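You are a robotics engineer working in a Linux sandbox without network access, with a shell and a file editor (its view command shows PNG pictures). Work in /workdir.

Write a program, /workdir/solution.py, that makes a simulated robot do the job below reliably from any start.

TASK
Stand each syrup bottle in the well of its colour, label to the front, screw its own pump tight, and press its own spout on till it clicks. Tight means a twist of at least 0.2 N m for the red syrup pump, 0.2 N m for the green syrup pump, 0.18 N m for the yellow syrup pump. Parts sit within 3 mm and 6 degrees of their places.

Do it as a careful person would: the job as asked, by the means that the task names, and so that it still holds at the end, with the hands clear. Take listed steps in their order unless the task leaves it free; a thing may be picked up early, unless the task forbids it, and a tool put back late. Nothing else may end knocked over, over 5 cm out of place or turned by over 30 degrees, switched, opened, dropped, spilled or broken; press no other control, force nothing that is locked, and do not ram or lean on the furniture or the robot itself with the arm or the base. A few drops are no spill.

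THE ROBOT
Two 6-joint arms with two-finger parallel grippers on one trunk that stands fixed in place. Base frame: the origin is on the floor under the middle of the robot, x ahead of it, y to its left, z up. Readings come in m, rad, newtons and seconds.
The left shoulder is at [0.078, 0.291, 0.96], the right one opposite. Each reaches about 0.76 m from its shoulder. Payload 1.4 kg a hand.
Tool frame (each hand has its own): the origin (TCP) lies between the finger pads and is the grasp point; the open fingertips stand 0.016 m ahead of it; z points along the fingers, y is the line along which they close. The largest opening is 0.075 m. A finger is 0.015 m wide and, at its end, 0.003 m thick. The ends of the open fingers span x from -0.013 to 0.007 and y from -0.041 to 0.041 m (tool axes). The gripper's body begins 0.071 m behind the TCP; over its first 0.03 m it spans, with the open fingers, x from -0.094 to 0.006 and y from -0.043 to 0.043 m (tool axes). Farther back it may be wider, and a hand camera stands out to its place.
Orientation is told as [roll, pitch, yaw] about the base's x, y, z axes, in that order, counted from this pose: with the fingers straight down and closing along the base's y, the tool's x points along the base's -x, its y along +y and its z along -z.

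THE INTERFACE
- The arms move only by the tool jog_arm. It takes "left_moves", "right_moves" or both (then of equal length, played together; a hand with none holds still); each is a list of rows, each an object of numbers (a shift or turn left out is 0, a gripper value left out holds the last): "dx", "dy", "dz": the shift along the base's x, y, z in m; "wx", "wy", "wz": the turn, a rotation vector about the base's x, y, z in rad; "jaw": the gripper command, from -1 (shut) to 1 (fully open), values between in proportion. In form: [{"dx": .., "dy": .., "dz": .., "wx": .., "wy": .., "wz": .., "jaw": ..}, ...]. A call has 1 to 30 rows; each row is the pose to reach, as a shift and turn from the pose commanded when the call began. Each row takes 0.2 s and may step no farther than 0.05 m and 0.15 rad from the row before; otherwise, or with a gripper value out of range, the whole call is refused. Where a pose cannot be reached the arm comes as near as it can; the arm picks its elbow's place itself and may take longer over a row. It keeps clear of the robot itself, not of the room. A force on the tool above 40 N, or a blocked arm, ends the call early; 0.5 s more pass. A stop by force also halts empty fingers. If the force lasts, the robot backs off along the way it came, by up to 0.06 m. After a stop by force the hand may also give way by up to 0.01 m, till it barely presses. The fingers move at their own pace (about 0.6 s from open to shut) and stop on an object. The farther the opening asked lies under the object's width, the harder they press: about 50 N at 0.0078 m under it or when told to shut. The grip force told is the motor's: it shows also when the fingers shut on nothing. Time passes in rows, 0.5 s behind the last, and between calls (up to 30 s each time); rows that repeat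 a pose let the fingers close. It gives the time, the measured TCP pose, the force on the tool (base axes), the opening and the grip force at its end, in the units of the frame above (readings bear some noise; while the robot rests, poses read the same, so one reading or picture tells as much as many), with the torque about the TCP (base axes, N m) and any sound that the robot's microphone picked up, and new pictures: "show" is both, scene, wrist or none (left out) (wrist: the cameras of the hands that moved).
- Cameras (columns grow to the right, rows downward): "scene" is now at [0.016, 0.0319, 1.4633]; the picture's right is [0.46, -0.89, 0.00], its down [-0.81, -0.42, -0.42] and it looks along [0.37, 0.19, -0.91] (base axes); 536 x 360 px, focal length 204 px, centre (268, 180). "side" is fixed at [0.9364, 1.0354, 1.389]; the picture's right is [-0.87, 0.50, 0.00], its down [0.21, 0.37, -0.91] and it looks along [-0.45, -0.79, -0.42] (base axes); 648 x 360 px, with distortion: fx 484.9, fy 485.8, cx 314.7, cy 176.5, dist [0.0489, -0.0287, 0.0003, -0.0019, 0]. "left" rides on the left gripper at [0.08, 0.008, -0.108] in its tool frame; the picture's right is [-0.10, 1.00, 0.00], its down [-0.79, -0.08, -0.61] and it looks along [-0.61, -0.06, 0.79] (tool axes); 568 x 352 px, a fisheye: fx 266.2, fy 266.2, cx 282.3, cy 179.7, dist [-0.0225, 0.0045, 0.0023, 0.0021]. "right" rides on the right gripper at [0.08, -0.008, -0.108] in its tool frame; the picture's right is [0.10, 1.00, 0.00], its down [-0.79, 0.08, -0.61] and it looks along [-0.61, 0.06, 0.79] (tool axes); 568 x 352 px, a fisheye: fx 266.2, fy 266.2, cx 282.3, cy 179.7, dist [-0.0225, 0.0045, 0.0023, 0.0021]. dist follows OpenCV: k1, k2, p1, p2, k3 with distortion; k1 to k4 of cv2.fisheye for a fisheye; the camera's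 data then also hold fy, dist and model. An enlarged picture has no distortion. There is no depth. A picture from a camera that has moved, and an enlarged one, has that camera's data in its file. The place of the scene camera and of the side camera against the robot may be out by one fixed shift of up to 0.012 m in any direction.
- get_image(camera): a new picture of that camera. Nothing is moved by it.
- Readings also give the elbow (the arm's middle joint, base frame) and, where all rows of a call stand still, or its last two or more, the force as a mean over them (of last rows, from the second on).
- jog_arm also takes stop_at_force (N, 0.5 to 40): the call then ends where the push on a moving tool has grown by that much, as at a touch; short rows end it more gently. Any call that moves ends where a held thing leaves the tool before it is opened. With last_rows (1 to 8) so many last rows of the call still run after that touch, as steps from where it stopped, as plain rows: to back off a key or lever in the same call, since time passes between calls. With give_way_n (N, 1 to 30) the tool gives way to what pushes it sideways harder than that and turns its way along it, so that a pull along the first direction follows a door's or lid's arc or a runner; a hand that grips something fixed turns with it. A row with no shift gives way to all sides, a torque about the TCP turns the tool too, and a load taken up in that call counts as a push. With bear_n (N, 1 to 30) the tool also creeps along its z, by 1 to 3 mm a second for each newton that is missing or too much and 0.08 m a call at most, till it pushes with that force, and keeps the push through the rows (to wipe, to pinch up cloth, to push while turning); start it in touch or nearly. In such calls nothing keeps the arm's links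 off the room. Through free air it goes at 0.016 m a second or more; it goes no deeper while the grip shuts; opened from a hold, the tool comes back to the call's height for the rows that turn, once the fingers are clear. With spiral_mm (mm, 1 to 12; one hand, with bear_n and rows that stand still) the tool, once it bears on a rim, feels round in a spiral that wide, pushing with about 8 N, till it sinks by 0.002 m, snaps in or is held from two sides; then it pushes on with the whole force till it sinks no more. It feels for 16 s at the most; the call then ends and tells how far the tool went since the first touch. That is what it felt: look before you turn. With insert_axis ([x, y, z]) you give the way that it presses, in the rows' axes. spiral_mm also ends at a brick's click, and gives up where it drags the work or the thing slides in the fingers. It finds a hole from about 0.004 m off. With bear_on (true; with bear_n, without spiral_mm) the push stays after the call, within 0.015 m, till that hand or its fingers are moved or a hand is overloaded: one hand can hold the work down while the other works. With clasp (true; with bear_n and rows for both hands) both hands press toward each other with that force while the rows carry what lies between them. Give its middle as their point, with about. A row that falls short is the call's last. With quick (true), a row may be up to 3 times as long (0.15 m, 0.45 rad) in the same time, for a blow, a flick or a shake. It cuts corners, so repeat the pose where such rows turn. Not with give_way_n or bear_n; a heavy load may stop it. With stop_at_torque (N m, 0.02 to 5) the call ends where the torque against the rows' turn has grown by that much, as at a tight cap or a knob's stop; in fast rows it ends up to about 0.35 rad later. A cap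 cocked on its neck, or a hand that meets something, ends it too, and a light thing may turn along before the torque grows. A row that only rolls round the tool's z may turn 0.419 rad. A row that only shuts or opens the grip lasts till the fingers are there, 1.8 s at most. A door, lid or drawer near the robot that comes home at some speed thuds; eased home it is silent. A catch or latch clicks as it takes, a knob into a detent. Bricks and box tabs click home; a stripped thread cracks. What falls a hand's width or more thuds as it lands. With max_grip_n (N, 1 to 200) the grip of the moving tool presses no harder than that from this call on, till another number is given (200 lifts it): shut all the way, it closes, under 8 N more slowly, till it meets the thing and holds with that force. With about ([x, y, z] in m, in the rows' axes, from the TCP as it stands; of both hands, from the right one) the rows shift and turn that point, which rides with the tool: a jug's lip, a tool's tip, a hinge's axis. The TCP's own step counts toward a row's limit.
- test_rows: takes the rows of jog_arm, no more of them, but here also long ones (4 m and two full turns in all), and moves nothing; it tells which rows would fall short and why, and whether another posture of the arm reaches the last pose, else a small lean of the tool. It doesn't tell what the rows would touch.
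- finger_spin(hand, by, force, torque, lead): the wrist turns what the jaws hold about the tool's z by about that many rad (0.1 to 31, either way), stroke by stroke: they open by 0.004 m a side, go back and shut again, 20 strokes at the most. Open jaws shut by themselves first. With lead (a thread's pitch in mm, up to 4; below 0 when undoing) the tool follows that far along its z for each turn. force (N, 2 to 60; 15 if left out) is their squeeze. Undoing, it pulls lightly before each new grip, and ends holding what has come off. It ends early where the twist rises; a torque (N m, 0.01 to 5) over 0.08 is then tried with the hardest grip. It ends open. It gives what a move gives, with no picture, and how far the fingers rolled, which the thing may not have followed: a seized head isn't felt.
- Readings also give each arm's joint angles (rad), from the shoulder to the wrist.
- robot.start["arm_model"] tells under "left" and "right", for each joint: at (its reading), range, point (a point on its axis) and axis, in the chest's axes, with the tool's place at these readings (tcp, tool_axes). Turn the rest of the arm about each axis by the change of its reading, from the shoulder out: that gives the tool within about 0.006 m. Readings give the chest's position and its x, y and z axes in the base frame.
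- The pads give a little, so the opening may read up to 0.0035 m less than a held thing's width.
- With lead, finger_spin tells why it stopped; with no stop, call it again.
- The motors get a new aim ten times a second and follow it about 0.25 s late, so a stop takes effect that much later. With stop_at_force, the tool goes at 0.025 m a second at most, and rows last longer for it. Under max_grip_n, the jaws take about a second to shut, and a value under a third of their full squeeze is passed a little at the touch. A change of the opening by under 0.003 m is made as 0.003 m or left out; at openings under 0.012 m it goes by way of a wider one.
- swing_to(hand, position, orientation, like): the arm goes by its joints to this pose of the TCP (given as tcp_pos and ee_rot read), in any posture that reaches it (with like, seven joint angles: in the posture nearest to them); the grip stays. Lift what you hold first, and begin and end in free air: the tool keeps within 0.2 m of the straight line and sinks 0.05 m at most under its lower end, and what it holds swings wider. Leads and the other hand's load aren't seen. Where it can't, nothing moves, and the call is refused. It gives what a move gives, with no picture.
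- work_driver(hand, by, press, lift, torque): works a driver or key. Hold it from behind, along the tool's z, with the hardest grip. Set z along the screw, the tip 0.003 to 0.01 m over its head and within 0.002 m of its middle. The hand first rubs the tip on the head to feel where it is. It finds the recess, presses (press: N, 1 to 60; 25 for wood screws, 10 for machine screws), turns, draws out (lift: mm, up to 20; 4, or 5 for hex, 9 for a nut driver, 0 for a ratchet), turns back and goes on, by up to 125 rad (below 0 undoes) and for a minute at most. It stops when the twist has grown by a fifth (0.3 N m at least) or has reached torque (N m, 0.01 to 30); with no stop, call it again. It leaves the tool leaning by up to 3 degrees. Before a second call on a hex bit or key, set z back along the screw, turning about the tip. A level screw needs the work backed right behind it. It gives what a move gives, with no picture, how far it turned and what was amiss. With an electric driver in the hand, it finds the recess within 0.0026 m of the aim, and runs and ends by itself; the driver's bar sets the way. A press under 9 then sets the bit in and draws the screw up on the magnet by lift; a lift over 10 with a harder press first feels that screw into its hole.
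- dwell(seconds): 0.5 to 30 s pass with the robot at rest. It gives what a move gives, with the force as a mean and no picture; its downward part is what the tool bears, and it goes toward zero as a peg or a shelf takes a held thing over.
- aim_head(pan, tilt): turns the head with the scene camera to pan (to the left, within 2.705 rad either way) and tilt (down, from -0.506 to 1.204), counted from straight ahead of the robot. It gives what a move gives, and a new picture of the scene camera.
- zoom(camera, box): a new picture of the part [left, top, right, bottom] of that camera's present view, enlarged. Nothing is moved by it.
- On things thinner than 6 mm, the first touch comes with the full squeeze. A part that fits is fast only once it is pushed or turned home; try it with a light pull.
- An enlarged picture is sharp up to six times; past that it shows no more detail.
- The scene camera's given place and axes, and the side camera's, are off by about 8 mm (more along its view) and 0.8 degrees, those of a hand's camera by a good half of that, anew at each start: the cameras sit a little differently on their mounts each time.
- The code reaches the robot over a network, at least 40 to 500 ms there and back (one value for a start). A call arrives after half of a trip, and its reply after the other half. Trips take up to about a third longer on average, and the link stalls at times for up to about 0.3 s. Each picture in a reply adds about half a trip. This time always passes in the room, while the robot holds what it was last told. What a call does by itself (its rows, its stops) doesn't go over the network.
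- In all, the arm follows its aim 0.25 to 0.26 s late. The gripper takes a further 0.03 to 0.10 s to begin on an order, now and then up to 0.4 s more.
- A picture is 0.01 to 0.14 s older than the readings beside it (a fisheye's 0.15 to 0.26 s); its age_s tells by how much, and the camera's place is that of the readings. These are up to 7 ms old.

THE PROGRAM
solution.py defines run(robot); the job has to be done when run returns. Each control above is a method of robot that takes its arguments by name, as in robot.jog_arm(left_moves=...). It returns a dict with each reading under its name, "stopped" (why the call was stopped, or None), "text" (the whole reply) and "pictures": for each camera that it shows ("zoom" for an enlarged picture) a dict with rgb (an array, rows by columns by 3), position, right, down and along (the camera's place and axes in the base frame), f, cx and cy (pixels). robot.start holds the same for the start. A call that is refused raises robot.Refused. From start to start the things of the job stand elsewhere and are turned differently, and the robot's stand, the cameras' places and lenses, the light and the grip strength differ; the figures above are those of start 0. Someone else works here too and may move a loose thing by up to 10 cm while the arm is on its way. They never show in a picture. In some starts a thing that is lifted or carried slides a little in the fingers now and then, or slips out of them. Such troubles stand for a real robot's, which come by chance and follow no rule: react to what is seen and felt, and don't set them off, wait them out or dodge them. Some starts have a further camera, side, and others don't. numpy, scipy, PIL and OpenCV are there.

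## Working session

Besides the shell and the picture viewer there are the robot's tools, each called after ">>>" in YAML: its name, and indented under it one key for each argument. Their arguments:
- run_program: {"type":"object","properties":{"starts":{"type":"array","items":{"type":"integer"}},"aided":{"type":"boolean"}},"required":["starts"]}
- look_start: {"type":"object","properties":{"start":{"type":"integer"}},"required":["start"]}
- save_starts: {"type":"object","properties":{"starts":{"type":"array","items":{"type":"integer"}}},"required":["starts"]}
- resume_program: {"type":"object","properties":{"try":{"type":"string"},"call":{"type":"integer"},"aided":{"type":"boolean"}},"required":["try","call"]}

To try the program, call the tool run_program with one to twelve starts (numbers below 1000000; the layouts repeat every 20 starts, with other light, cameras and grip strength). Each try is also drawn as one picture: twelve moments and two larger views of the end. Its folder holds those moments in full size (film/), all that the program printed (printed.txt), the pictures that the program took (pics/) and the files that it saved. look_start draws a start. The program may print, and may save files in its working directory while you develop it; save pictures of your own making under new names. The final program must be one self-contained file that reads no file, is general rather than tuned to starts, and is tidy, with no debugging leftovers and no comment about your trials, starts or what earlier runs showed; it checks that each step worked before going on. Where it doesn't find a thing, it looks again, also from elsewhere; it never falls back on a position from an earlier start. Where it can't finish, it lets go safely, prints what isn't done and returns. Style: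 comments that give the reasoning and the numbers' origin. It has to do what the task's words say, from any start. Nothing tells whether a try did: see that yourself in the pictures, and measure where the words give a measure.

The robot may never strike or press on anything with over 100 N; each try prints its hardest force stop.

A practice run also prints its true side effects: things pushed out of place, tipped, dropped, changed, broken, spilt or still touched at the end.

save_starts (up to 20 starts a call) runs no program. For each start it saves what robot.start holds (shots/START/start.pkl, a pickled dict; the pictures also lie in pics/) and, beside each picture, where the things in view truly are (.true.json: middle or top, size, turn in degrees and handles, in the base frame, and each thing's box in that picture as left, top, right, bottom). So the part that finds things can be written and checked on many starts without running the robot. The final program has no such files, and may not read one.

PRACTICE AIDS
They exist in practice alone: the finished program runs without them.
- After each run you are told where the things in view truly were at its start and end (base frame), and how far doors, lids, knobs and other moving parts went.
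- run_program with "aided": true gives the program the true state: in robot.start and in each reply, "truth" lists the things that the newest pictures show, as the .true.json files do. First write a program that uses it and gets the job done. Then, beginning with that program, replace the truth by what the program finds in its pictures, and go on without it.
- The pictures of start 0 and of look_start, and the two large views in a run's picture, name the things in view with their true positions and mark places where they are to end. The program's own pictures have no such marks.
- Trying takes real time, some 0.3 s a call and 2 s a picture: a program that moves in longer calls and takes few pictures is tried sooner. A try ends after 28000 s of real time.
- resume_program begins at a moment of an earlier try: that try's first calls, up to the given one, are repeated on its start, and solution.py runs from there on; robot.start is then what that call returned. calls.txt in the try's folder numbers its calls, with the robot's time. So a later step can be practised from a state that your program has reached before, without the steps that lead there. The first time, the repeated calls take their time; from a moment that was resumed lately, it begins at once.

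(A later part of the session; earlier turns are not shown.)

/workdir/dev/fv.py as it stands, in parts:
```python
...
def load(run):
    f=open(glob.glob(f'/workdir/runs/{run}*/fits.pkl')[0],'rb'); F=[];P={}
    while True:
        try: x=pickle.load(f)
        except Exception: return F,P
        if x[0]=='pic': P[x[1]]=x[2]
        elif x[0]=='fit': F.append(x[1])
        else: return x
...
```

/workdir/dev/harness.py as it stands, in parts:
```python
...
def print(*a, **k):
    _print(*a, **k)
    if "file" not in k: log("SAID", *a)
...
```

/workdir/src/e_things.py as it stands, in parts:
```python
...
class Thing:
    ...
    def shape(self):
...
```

```bash
cd /workdir; cat dev/harness.py; cat dev/x23.py; grep -E "DROP|END" runs/043_*/log.txt | grep END | cut -c1-170 | head -70
```

```text
# ======== development harness (not part of the final program)
import pickle, time, traceback, os, sys
from PIL import Image
np.set_printoptions(precision=2, suppress=True, linewidth=200)
LOG = open("log.txt", "w")
TRUTH = {}
N = [0]
JOB = []
_jinit = Job.__init__
def jinit_(s, robot): _jinit(s, robot); JOB.append(s)
Job.__init__ = jinit_
def log(*a): print(*a, file=LOG, flush=True)
class Spy:
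    def __init__(s, robot):
        s.r = robot; s.start = robot.start; s.Refused = robot.Refused; s.t = 0
        for t in s.start.get("truth") or []: TRUTH[t["name"]] = t
    def __getattr__(s, name):
        def call(**k):
            r = getattr(s.r, name)(**k); N[0] += 1; s.t = r.get("time_s", s.t); s.last = r
            for t in r.get("truth") or []:
                old = TRUTH.get(t["name"]); TRUTH[t["name"]] = t
                if JOB and old and "corner" not in t["name"]:
                    busy = [x for a in JOB[0].hands.arms for x in (a.load, a.at) if x]
                    d = np.subtract(t["centre"], old["centre"])
                    if np.linalg.norm(d) > 0.004 and not any(x.kind in t["name"] and x.colour in t["name"] for x in busy if x.colour):
                        log("MOVED", f"#{N[0]}", t["name"], d * 1e3, t["centre"], t.get("tilt"))
            for h in ("left", "right"):
                if h + "_moves" in k:
                    rows = k[h + "_moves"]
                    log(f"  #{N[0]} t{s.t:.0f} {h[0]} n{len(rows)} to", np.array([rows[-1][x] for x in ("dx","dy","dz")]) * 1e3, np.array([rows[-1][x] for x in ("wx","wy","wz")]) / DEG,
                        {a: b for a, b in k.items() if "moves" not in a} or "", "at", np.array(r[h + "_tcp_pos"]) * 1e3, "w%.1f" % (r[h + "_grip_width"] * 1e3), "F", r[h + "_force"], "T", r[h + "_ft_torque"], r["stopped"] or "",
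                        {a: b for a, b in r.items() if "sound" in a or "heard" in a} or "")
            return r
        return call
FITS = []
STREAM = open("fits.pkl", "wb")
_find = View.find
def find_(self, shape, expected, free, tries=3000):
    t0 = time.process_time(); f = _find(self, shape, expected, free, tries)
    who = sys._getframe(1); name = (who.f_back.f_back.f_code.co_name if who.f_code.co_name == "fit" else who.f_code.co_name) + " " + str(who.f_locals.get("thing") or who.f_locals.get("load") or "")
    c = frame(np.vstack([p.points for p in shape if p.paint != 'cover']).mean(0)); d = inverse(expected @ c) @ f.pose @ c if f.pose is not None else np.eye(4)
    log(f"  fit{len(FITS)} #{N[0]} {name} f{self.focal:.0f} score {f.score:.2f} shown {f.shown:.2f} m {f.merit:.2f} d", d[:3, 3] * 1e3, turn_vector(d) / DEG, "%.2fs" % (time.process_time() - t0))
    FITS.append(0)
    if self.n_ not in PICS: PICS[self.n_] = 1; pickle.dump(("pic", self.n_, self.picture_), STREAM)
    pickle.dump(("fit", (self.n_, name, [tuple(p._replace(points=np.float32(p.points))) for p in shape], expected, free, tries, tuple(f), cv2.imencode(".png", self.open)[1])), STREAM); STREAM.flush()
    return f
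PICS = {}
_init = View.__init__
def init_(self, picture):
    _init(self, picture); self.n_ = N[0]; self.picture_ = dict(picture, rgb=cv2.imencode(".png", picture["rgb"])[1])
View.find, View.__init__ = find_, init_
def true_pose(t):
    n = t['name']; c = np.array(t['centre']); y = (t['yaw'] + 90) * DEG
    if 'stand' in n: return upright([c[0], c[1], 0.767], y)
    if 'bottle' in n: return upright(c - [0, 0, 0.06], y)
    if 'spout' in n: return upright(c - [0, 0, 0.011] + 0.0145 * heading(y), y)
    return upright(c + [0, 0, 0.026], y)
def tell(word):
    for n, t in TRUTH.items():
        if word in n: log("  TRUE", n, t.get("centre"), t.get("yaw"), t.get("tilt"), t.get("foot_top_z"), {k: v for k, v in t.items() if k not in "name centre yaw tilt foot_top_z box size".split()} or "")
_print = print
def print(*a, **k):
    _print(*a, **k)
    if "file" not in k: log("SAID", *a)
def traced(name, text):
    f = globals()[name]
    def g(*a, **k):
        log("STEP", name, f"#{N[0]}", text(*a)); return f(*a, **k)
    globals()[name] = g
def grip_text(arm, hand): return f"{arm.side} az {azimuth_of(hand) / DEG:.0f} tilt {np.arccos(min(1, -hand[2, 2])) / DEG:.0f}"
if "tighten" in globals():
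    for n in ("set_down", "into_well", "into_hole", "onto_stem", "press_home"):
        traced(n, lambda h, arm, rest: f"{arm.load} to {rest.seat} {rest.pose[:3, 3] * 1e3} " + grip_text(arm, rest.pose @ inverse(arm.hold)))
    traced("tighten", lambda h, p: str(p))
    _take, _inspect, _look = Hands.take, Hands.inspect, Hands.look
    def take_(s, arm, thing, grip):
        log("STEP take", f"#{N[0]}", thing, thing.pose[:3, 3] * 1e3, grip_text(arm, thing.pose @ grip)); return _take(s, arm, thing, grip)
    def inspect_(s, arm, thing):
        _inspect(s, arm, thing); log("SEEN", thing, thing.local[:3, 3] * 1e3, "yaw %.1f" % (yaw_of(inverse(s.bench.stand.pose) @ thing.pose) / DEG))
    def look_(s, arm, thing, but=None):
        r = _look(s, arm, thing, but); L = sys._getframe(1).f_locals
        if arm.load and "rest" in L:
            o = offset(L["rest"].pose, arm.load_pose); log("OFF", arm.load, o[:3] * 1e3, o[3:] / DEG, "F", arm.force)
        return r
    _check = Hands.check_load
    def check_(s, arm, view):
        old = arm.hold; _check(s, arm, view); c = frame(KINDS[arm.load.kind].pads * UP); d = inverse(old @ c) @ arm.hold @ c
        if np.linalg.norm(d[:3, 3]) > 0.003 or np.linalg.norm(turn_vector(d)) > 4 * DEG: log("SLID", f"#{N[0]}", arm.load, d[:3, 3] * 1e3, turn_vector(d) / DEG)
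    Hands.check_load = check_
    Hands.take, Hands.inspect, Hands.look = take_, inspect_, look_
_run = globals().get("experiment") or run
def run(robot):
    try: _run(Spy(robot))
    except Exception:
        log(traceback.format_exc()); print("CRASH", traceback.format_exc()[-300:])
def experiment(robot):
    job = Job(robot); hands, bench = job.hands, job.bench
    for arm in hands.arms: hands.calibrate(arm); hands.park(arm)
    job.wide = View(robot.aim_head(pan=0.2, tilt=1.0)["pictures"]["scene"]); job.survey()
    rng = np.random.default_rng(int(abs(robot.start["right_tcp_pos"][1]) * 1e5) + int(robot.start["left_force"][0] * 10 + 50))
    parts = [bench.parts["spout", c] for c in COLOURS] + [bench.parts["pump", c] for c in rng.permutation(COLOURS)[:2]] + [bench.parts["bottle", rng.choice(COLOURS)]]
    for part in parts:
        try:
            z = {"spout": 0.915, "pump": 0.96, "bottle": 0.83}[part.kind]; y0 = part.pose[1, 3]; y1 = bench.stand.pose[1, 3]
            y = rng.uniform(min(y0, y1) + 0.03, max(y0, y1) + (0.3 if part.kind != "bottle" else 0))
            spot = [rng.uniform(0.36, 0.5), y, z]
            goals = [Rest(upright(spot, a * DEG), None) for a in range(0, 360, 30)]
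            leg = next_leg(hands.arms, part, goals, [], bench.columns(part))
            hands.pick_up(leg.arm, part, leg.grip)
            hands.travel(leg.arm, leg.rest.pose @ inverse(leg.arm.hold))
            leg.arm.load = leg.arm.way = leg.arm.at = None; part.put(None)
            leg.arm.grip(KINDS[part.kind].width + GAP); robot.dwell(seconds=2)
            hands.park(leg.arm)
            log("DROP", part, np.array(spot) * 1e3)
        except Setback as s:
            job.recover(s)
            if job.holder(): break
    for arm in hands.arms: hands.park(arm)
    r = robot.get_image(camera="scene")
    views = job.head_views()
    pickle.dump(([v.picture_ for v in views], job.wide.picture_, TRUTH, {str(t): (t.pose, str(t.seat)) for t in bench.standing}), open("fallen.pkl", "wb"))
    for n, t in TRUTH.items():
        if "corner" not in n: log("END", n, t["centre"], t.get("yaw"), t.get("tilt"), {k: v for k, v in t.items() if k not in "name centre yaw tilt box".split()})
runs/043_start10/log.txt:END syrup stand [0.445, 0.164, 0.749] -87.0 0 {'size': [0.25, 0.084, 0.037], 'foot_top_z': [0.73, 0.767]}
runs/043_start10/log.txt:END red syrup bottle [0.476, 0.206, 0.827] -90.0 0 {'size': [0.048, 0.048, 0.12], 'foot_top_z': [0.767, 0.887]}
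runs/043_start10/log.txt:END green syrup bottle [0.497, 0.375, 0.794] -97.0 0 {'size': [0.048, 0.048, 0.12], 'foot_top_z': [0.734, 0.854]}
runs/043_start10/log.txt:END yellow syrup bottle [0.329, 0.396, 0.794] -97.0 0 {'size': [0.048, 0.048, 0.12], 'foot_top_z': [0.734, 0.854]}
runs/043_start10/log.txt:END red syrup pump [0.513, 0.467, 0.746] -55.0 82 {'size': [0.034, 0.034, 0.139], 'foot_top_z': [0.716, 0.777]}
runs/043_start10/log.txt:END red pump spout [0.45, 0.071, 0.749] -145.0 90 {'size': [0.028, 0.057, 0.022], 'foot_top_z': [0.728, 0.77]}
runs/043_start10/log.txt:END green syrup pump [0.514, -0.234, 0.071] 66.0 88 {'size': [0.034, 0.034, 0.139], 'foot_top_z': [0.048, 0.094]}
runs/043_start10/log.txt:END green pump spout [0.364, 0.197, 0.741] -87.0 180 {'size': [0.028, 0.057, 0.022], 'foot_top_z': [0.73, 0.752]}
runs/043_start10/log.txt:END yellow syrup pump [0.441, -0.13, 0.807] -92.0 0 {'size': [0.034, 0.034, 0.139], 'foot_top_z': [0.738, 0.877]}
runs/043_start10/log.txt:END yellow pump spout [0.406, 0.366, 0.744] -125.0 90 {'size': [0.028, 0.057, 0.022], 'foot_top_z': [0.723, 0.765]}
runs/043_start10/log.txt:END syrup bottle tray [0.418, 0.425, 0.735] -97.0 0 {'size': [0.19, 0.27, 0.011], 'foot_top_z': [0.73, 0.741]}
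runs/043_start10/log.txt:END syrup pump tray [0.443, -0.088, 0.781] -92.0 0 {'size': [0.19, 0.27, 0.103], 'foot_top_z': [0.73, 0.833]}
runs/043_start10/log.txt:END syrup bar leaflet [0.704, 0.207, 0.863] -92.0 0 {'size': [0.42, 0.193, 0.265], 'foot_top_z': [0.73, 0.995]}
runs/043_start10/log.txt:END striped tea towel [0.721, -0.232, 0.753] None None {'corners': [[0.765, -0.114, 0.731], [0.622, -0.286, 0.743], [0.67, -0.34, 0.74], [0.765, 
runs/043_start10/log.txt:END small yellow t-shirt [0.737, 0.548, 0.764] None None {'corners': [[0.661, 0.651, 0.736], [0.629, 0.568, 0.743], [0.726, 0.439, 0.739], [0.838
runs/043_start11/log.txt:END syrup stand [0.388, 0.147, 0.749] 0.0 0 {'size': [0.25, 0.084, 0.037], 'foot_top_z': [0.73, 0.767]}
runs/043_start11/log.txt:END red syrup bottle [0.446, 0.401, 0.794] -85.0 0 {'size': [0.048, 0.048, 0.12], 'foot_top_z': [0.734, 0.854]}
runs/043_start11/log.txt:END green syrup bottle [0.537, 0.328, 0.794] -86.0 0 {'size': [0.048, 0.048, 0.12], 'foot_top_z': [0.734, 0.854]}
runs/043_start11/log.txt:END yellow syrup bottle [0.413, 0.278, 0.763] 95.0 101 {'size': [0.048, 0.048, 0.12], 'foot_top_z': [0.728, 0.798]}
runs/043_start11/log.txt:END red syrup pump [0.453, 0.003, 0.746] 126.0 88 {'size': [0.034, 0.034, 0.139], 'foot_top_z': [0.723, 0.769]}
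runs/043_start11/log.txt:END red pump spout [0.38, -0.007, 0.741] -90.0 0 {'size': [0.028, 0.057, 0.022], 'foot_top_z': [0.73, 0.752]}
runs/043_start11/log.txt:END green syrup pump [0.335, -0.15, 0.749] 85.0 93 {'size': [0.034, 0.034, 0.139], 'foot_top_z': [0.722, 0.776]}
runs/043_start11/log.txt:END green pump spout [0.343, 0.252, 0.741] -151.0 0 {'size': [0.028, 0.057, 0.022], 'foot_top_z': [0.73, 0.752]}
runs/043_start11/log.txt:END yellow syrup pump [0.445, -0.182, 0.807] -93.0 0 {'size': [0.034, 0.034, 0.139], 'foot_top_z': [0.738, 0.877]}
runs/043_start11/log.txt:END yellow pump spout [0.44, 0.351, 0.745] -24.0 180 {'size': [0.028, 0.057, 0.022], 'foot_top_z': [0.734, 0.755]}
runs/043_start11/log.txt:END syrup bottle tray [0.449, 0.361, 0.735] -86.0 0 {'size': [0.19, 0.27, 0.011], 'foot_top_z': [0.73, 0.741]}
runs/043_start11/log.txt:END syrup pump tray [0.447, -0.14, 0.782] -93.0 0 {'size': [0.19, 0.27, 0.103], 'foot_top_z': [0.73, 0.833]}
runs/043_start11/log.txt:END striped tea towel [0.721, -0.282, 0.753] None None {'corners': [[0.765, -0.164, 0.731], [0.622, -0.336, 0.743], [0.67, -0.39, 0.74], [0.765, 
runs/043_start11/log.txt:END syrup bar leaflet [0.786, 0.123, 0.863] -84.0 0 {'size': [0.42, 0.193, 0.265], 'foot_top_z': [0.73, 0.995]}
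runs/043_start11/log.txt:END small yellow t-shirt [0.737, 0.498, 0.764] None None {'corners': [[0.661, 0.601, 0.736], [0.629, 0.518, 0.743], [0.726, 0.389, 0.739], [0.838
runs/043_start12/log.txt:END syrup stand [0.48, 0.168, 0.749] -113.0 0 {'size': [0.25, 0.084, 0.037], 'foot_top_z': [0.73, 0.767]}
runs/043_start12/log.txt:END red syrup bottle [0.436, 0.464, 0.794] -78.0 0 {'size': [0.048, 0.048, 0.12], 'foot_top_z': [0.734, 0.854]}
runs/043_start12/log.txt:END green syrup bottle [0.473, 0.409, 0.758] -13.0 90 {'size': [0.048, 0.048, 0.12], 'foot_top_z': [0.734, 0.782]}
runs/043_start12/log.txt:END yellow syrup bottle [0.35, 0.375, 0.794] -90.0 0 {'size': [0.048, 0.048, 0.12], 'foot_top_z': [0.734, 0.854]}
runs/043_start12/log.txt:END red syrup pump [-0.333, 0.387, 0.016] -30.0 88 {'size': [0.034, 0.034, 0.139], 'foot_top_z': [-0.007, 0.039]}
runs/043_start12/log.txt:END red pump spout [0.44, 0.238, 0.74] -114.0 90 {'size': [0.028, 0.057, 0.022], 'foot_top_z': [0.719, 0.761]}
runs/043_start12/log.txt:END green syrup pump [0.266, 0.2, 0.746] -132.0 88 {'size': [0.034, 0.034, 0.139], 'foot_top_z': [0.723, 0.769]}
runs/043_start12/log.txt:END green pump spout [0.351, 0.329, 0.744] 173.0 93 {'size': [0.028, 0.057, 0.022], 'foot_top_z': [0.723, 0.766]}
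runs/043_start12/log.txt:END yellow syrup pump [0.447, -0.132, 0.807] -86.0 0 {'size': [0.034, 0.034, 0.139], 'foot_top_z': [0.738, 0.877]}
runs/043_start12/log.txt:END yellow pump spout [0.401, 0.237, 0.739] 67.0 58 {'size': [0.028, 0.057, 0.022], 'foot_top_z': [0.716, 0.762]}
runs/043_start12/log.txt:END syrup pump tray [0.444, -0.09, 0.782] -86.0 0 {'size': [0.19, 0.27, 0.103], 'foot_top_z': [0.73, 0.833]}
runs/043_start12/log.txt:END syrup bottle tray [0.435, 0.415, 0.735] -90.0 0 {'size': [0.19, 0.27, 0.011], 'foot_top_z': [0.73, 0.741]}
runs/043_start12/log.txt:END syrup bar leaflet [0.747, 0.119, 0.863] -97.0 0 {'size': [0.42, 0.193, 0.265], 'foot_top_z': [0.73, 0.995]}
runs/043_start12/log.txt:END striped tea towel [0.721, -0.232, 0.753] None None {'corners': [[0.765, -0.114, 0.731], [0.622, -0.286, 0.743], [0.67, -0.34, 0.74], [0.765, 
runs/043_start12/log.txt:END roof finial [0.382, -0.184, 0.405] -90.0 0 {'size': [0.025, 0.025, 0.032], 'foot_top_z': [0.389, 0.421]}
runs/043_start12/log.txt:END sign candle [0.448, -0.184, 0.414] -90.0 0 {'size': [0.016, 0.016, 0.05], 'foot_top_z': [0.389, 0.439]}
runs/043_start12/log.txt:END lantern top frame [0.435, 0.067, 0.402] -90.0 0 {'size': [0.14, 0.14, 0.01], 'foot_top_z': [0.397, 0.407]}
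runs/043_start12/log.txt:END lantern post tray [0.49, 0.022, 0.395] -90.0 0 {'size': [0.275, 0.305, 0.02], 'foot_top_z': [0.385, 0.405]}
runs/043_start12/log.txt:END small yellow t-shirt [0.737, 0.548, 0.764] None None {'corners': [[0.661, 0.651, 0.736], [0.629, 0.568, 0.743], [0.726, 0.439, 0.739], [0.838
runs/043_start12/log.txt:END mill gear tray [0.49, 0.308, 0.398] -90.0 0 {'size': [0.275, 0.305, 0.026], 'foot_top_z': [0.385, 0.411]}
runs/043_start13/log.txt:END syrup stand [0.476, 0.057, 0.749] -150.0 0 {'size': [0.25, 0.084, 0.037], 'foot_top_z': [0.73, 0.767]}
runs/043_start13/log.txt:END red syrup bottle [0.487, 0.363, 0.794] -104.0 0 {'size': [0.048, 0.048, 0.12], 'foot_top_z': [0.734, 0.854]}
runs/043_start13/log.txt:END green syrup bottle [0.551, 0.265, 0.794] -104.0 0 {'size': [0.048, 0.048, 0.12], 'foot_top_z': [0.734, 0.854]}
runs/043_start13/log.txt:END yellow syrup bottle [0.399, 0.192, 0.754] -113.0 90 {'size': [0.048, 0.048, 0.12], 'foot_top_z': [0.73, 0.778]}
runs/043_start13/log.txt:END red syrup pump [0.574, -0.227, 0.807] -95.0 0 {'size': [0.034, 0.034, 0.139], 'foot_top_z': [0.738, 0.877]}
runs/043_start13/log.txt:END red pump spout [0.417, 0.251, 0.745] -65.0 0 {'size': [0.028, 0.057, 0.022], 'foot_top_z': [0.734, 0.755]}
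runs/043_start13/log.txt:END green syrup pump [0.491, -0.027, 0.746] -78.0 88 {'size': [0.034, 0.034, 0.139], 'foot_top_z': [0.723, 0.769]}
runs/043_start13/log.txt:END green pump spout [0.5, 0.18, 0.739] -8.0 58 {'size': [0.028, 0.057, 0.022], 'foot_top_z': [0.716, 0.762]}
runs/043_start13/log.txt:END yellow syrup pump [0.317, 0.354, 0.016] -9.0 88 {'size': [0.034, 0.034, 0.139], 'foot_top_z': [-0.007, 0.039]}
runs/043_start13/log.txt:END yellow pump spout [0.464, -0.029, 0.741] 157.0 180 {'size': [0.028, 0.057, 0.022], 'foot_top_z': [0.73, 0.752]}
runs/043_start13/log.txt:END syrup bottle tray [0.478, 0.324, 0.735] -104.0 0 {'size': [0.19, 0.27, 0.011], 'foot_top_z': [0.73, 0.741]}
runs/043_start13/log.txt:END syrup pump tray [0.493, -0.178, 0.782] -95.0 0 {'size': [0.19, 0.27, 0.103], 'foot_top_z': [0.73, 0.833]}
runs/043_start13/log.txt:END syrup bar leaflet [0.797, 0.025, 0.863] -76.0 0 {'size': [0.42, 0.193, 0.265], 'foot_top_z': [0.73, 0.995]}
runs/043_start13/log.txt:END striped tea towel [0.771, -0.332, 0.753] None None {'corners': [[0.815, -0.214, 0.731], [0.672, -0.386, 0.743], [0.72, -0.44, 0.74], [0.815, 
runs/043_start13/log.txt:END small yellow t-shirt [0.787, 0.448, 0.764] None None {'corners': [[0.711, 0.551, 0.736], [0.679, 0.468, 0.743], [0.776, 0.339, 0.739], [0.888
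runs/043_start20/log.txt:END syrup stand [0.437, 0.131, 0.749] -140.0 0 {'size': [0.25, 0.084, 0.037], 'foot_top_z': [0.73, 0.767]}
runs/043_start20/log.txt:END red syrup bottle [0.437, 0.424, 0.794] -83.0 0 {'size': [0.048, 0.048, 0.12], 'foot_top_z': [0.734, 0.854]}
runs/043_start20/log.txt:END green syrup bottle [0.531, 0.356, 0.794] -83.0 0 {'size': [0.048, 0.048, 0.12], 'foot_top_z': [0.734, 0.854]}
runs/043_start20/log.txt:END yellow syrup bottle [0.47, 0.329, 0.794] -59.0 0 {'size': [0.048, 0.048, 0.12], 'foot_top_z': [0.734, 0.854]}
runs/043_start20/log.txt:END red syrup pump [0.531, -0.192, 0.807] -90.0 0 {'size': [0.034, 0.034, 0.139], 'foot_top_z': [0.738, 0.877]}
```

```bash
cd /workdir/dev; cat lib.py | head -60; cat t15.py | head -40; cat > t60.py <<'E'
import sys,pickle,glob,cv2,numpy as np
ims=[]
for r in sys.argv[1:]:
    pics,wide,T,st=pickle.load(open(f'../runs/043_start{r}/fallen.pkl','rb'))
    row=[cv2.imdecode(p['rgb'],1) for p in pics]
    print([x.shape for x in row],[round(p['f']) for p in pics])
    row=[cv2.resize(x,(int(x.shape[1]*420/x.shape[0]),420),interpolation=cv2.INTER_AREA) for x in row[::-1]]
    ims.append(np.hstack(row))
w=min(x.shape[1] for x in ims)
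cv2.imwrite('../tmp/a.png',np.vstack([x[:,:w] for x in ims])[:,:,::-1])
E
python3 t60.py 11 12; grep -h END ../runs/043_*/log.txt | grep -E "spout" | awk '{print $9}' | sort -n | uniq -c
```

```text
import glob,pickle,json,time
from PIL import Image
for _f in sorted(glob.glob('/workdir/src/[a-y]_*.py')): exec(compile(open(_f).read(),_f,'exec'))
np.set_printoptions(precision=4,suppress=True,linewidth=200)
def draw(v,items,txt='',sc=1):
    im=np.clip(v.rgb,0,255).astype(np.uint8).copy(); im[v.open==0]//=2
    if sc!=1: im=cv2.resize(im,None,fx=sc,fy=sc,interpolation=cv2.INTER_CUBIC)
    for sh,T in items:
        if T is None: continue
        for u in v.edges(sh,T,np.linalg.norm(T[:3,3])/v.focal*7/sc)[1]:
            if abs(u).max()<5000: cv2.circle(im,tuple(np.round(((u+.5)*sc-.5)*16).astype(int)),12,(0,0,255),-1,cv2.LINE_AA,4)
    cv2.putText(im,txt,(4,18),0,0.6,(255,0,255),2)
    return im
def grid(ims,cols,sc=1,out='/workdir/tmp/a.png'):
    h=max(i.shape[0] for i in ims);w=max(i.shape[1] for i in ims)
    W=np.zeros((h*((len(ims)+cols-1)//cols),w*min(cols,len(ims)),3),np.uint8)
    for k,i in enumerate(ims): W[k//cols*h:k//cols*h+i.shape[0],k%cols*w:k%cols*w+i.shape[1]]=i
    Image.fromarray(cv2.resize(W,None,fx=sc,fy=sc,interpolation=cv2.INTER_AREA)).save(out)
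def true_pose(t):
    n=t['name']; c=np.array(t['centre']); y=(t['yaw']+90)*DEG
    if 'stand' in n: return upright([c[0],c[1],0.767],y)
    if 'bottle' in n: return upright(c-[0,0,0.06],y)
    if 'spout' in n: return upright(c-[0,0,0.011]+0.0145*heading(y)*0,y)
    return upright(c+[0,0,0.0255],y)
def shape_of(n):
    c=n.split()[0]
    return stand_shape() if 'stand' in n else bottle_shape(c,"standing") if 'bottle' in n else spout_shape(c) if 'spout' in n else pump_shape(c)
def pic(run,n):
    j=json.load(open(f'/workdir/runs/{run}/pics/{n}.json')); j['rgb']=np.array(Image.open(f'/workdir/runs/{run}/pics/{n}.png').convert('RGB')); return j
from lib import *
import sys
def tiles(d):
    P,T=pickle.load(open(d+'/tiles.pkl','rb'))
    return [View(dict(p,rgb=cv2.imdecode(p['rgb'],1))) for p in P],T
def truepose(T,t):
    if t.kind=='rack': 
        d=np.subtract(T['red syrup pump']['centre'],T['green syrup pump']['centre']); return upright(np.r_[T['yellow syrup pump']['centre'][:2],0.833],np.arctan2(d[1],d[0]))
    n={'stand':'syrup stand','bottle':f'{t.colour} syrup bottle','pump':f'{t.colour} syrup pump','spout':f'{t.colour} pump spout'}[t.kind]
    P=true_pose(T[n]); return P@frame([0.0145,0,0]) if t.kind=='spout' else P
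FL=[]
_f=Bench.fit
def f(self,view,group,free,tries=3000):
    r=_f(self,view,group,free,tries); FL.append(r); return r
Bench.fit=f
if __name__=='__main__':
  for d in sorted(glob.glob('../runs/'+sys.argv[1])):
    V,T=tiles(d); B=Bench(); t0=time.time(); out=[]; ref=None
    for t in B.things:
        FL.clear(); ok=B.seek(V,t)
        if not ok: out.append(f'{t.kind[:2]}{(t.colour or " ")[0]} MISSING {max([x.merit for x in FL]+[0]):.2f}'); continue
        o=offset(truepose(T,t),t.pose); ref=o[:2] if ref is None else ref
        best=max(FL,key=lambda x:x.merit)
        other=[x.merit for x in FL if x.pose is not None and (apart(x.pose,best.pose)[0]>0.02 or apart(x.pose,best.pose)[1]>0.5)]
        yaw=0 if t.kind=='pump' else o[5]/DEG if t.kind!='rack' else wrap(2*o[5])/2/DEG
        e=(o[:2]-(ref if t.kind!='stand' else 0))*1e3
        out.append(f'{t.kind[:2]}{(t.colour or " ")[0]} {e[0]:.0f},{e[1]:.0f},{yaw:.0f} m{best.merit*100:.0f}/{max(other+[0])*100:.0f}')
    t1=time.time()
    print(d[-7:],'f%d'%V[1].focal,' | '.join(out),'%.0fs'%(t1-t0),flush=True)
    if len(sys.argv)>2:
        B.extent=cv2.convexHull(np.float32(np.vstack([t.spots for t in B.standing])[:,:2]))
        R=B.free_spots(V); ims=[]
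        for v in V:
            im=draw(v,[(t.shape,inverse(v.eye)@t.pose) for t in B.standing])
            for r in R: cv2.circle(im,tuple(np.int32(v.pixels(r.pose[:3,3]))),3,(0,int(255-80*r.cost),255),-1)
            ims.append(im)
        grid(ims,3,0.95)
[(360, 536, 3), (360, 536, 3), (360, 536, 3)] [575, 605, 639]
[(360, 536, 3), (360, 536, 3), (360, 536, 3)] [573, 605, 635]
      7 0
      1 13
      1 18
      6 58
      7 90
      1 93
      1 96
      1 160
      1 162
      4 180
```

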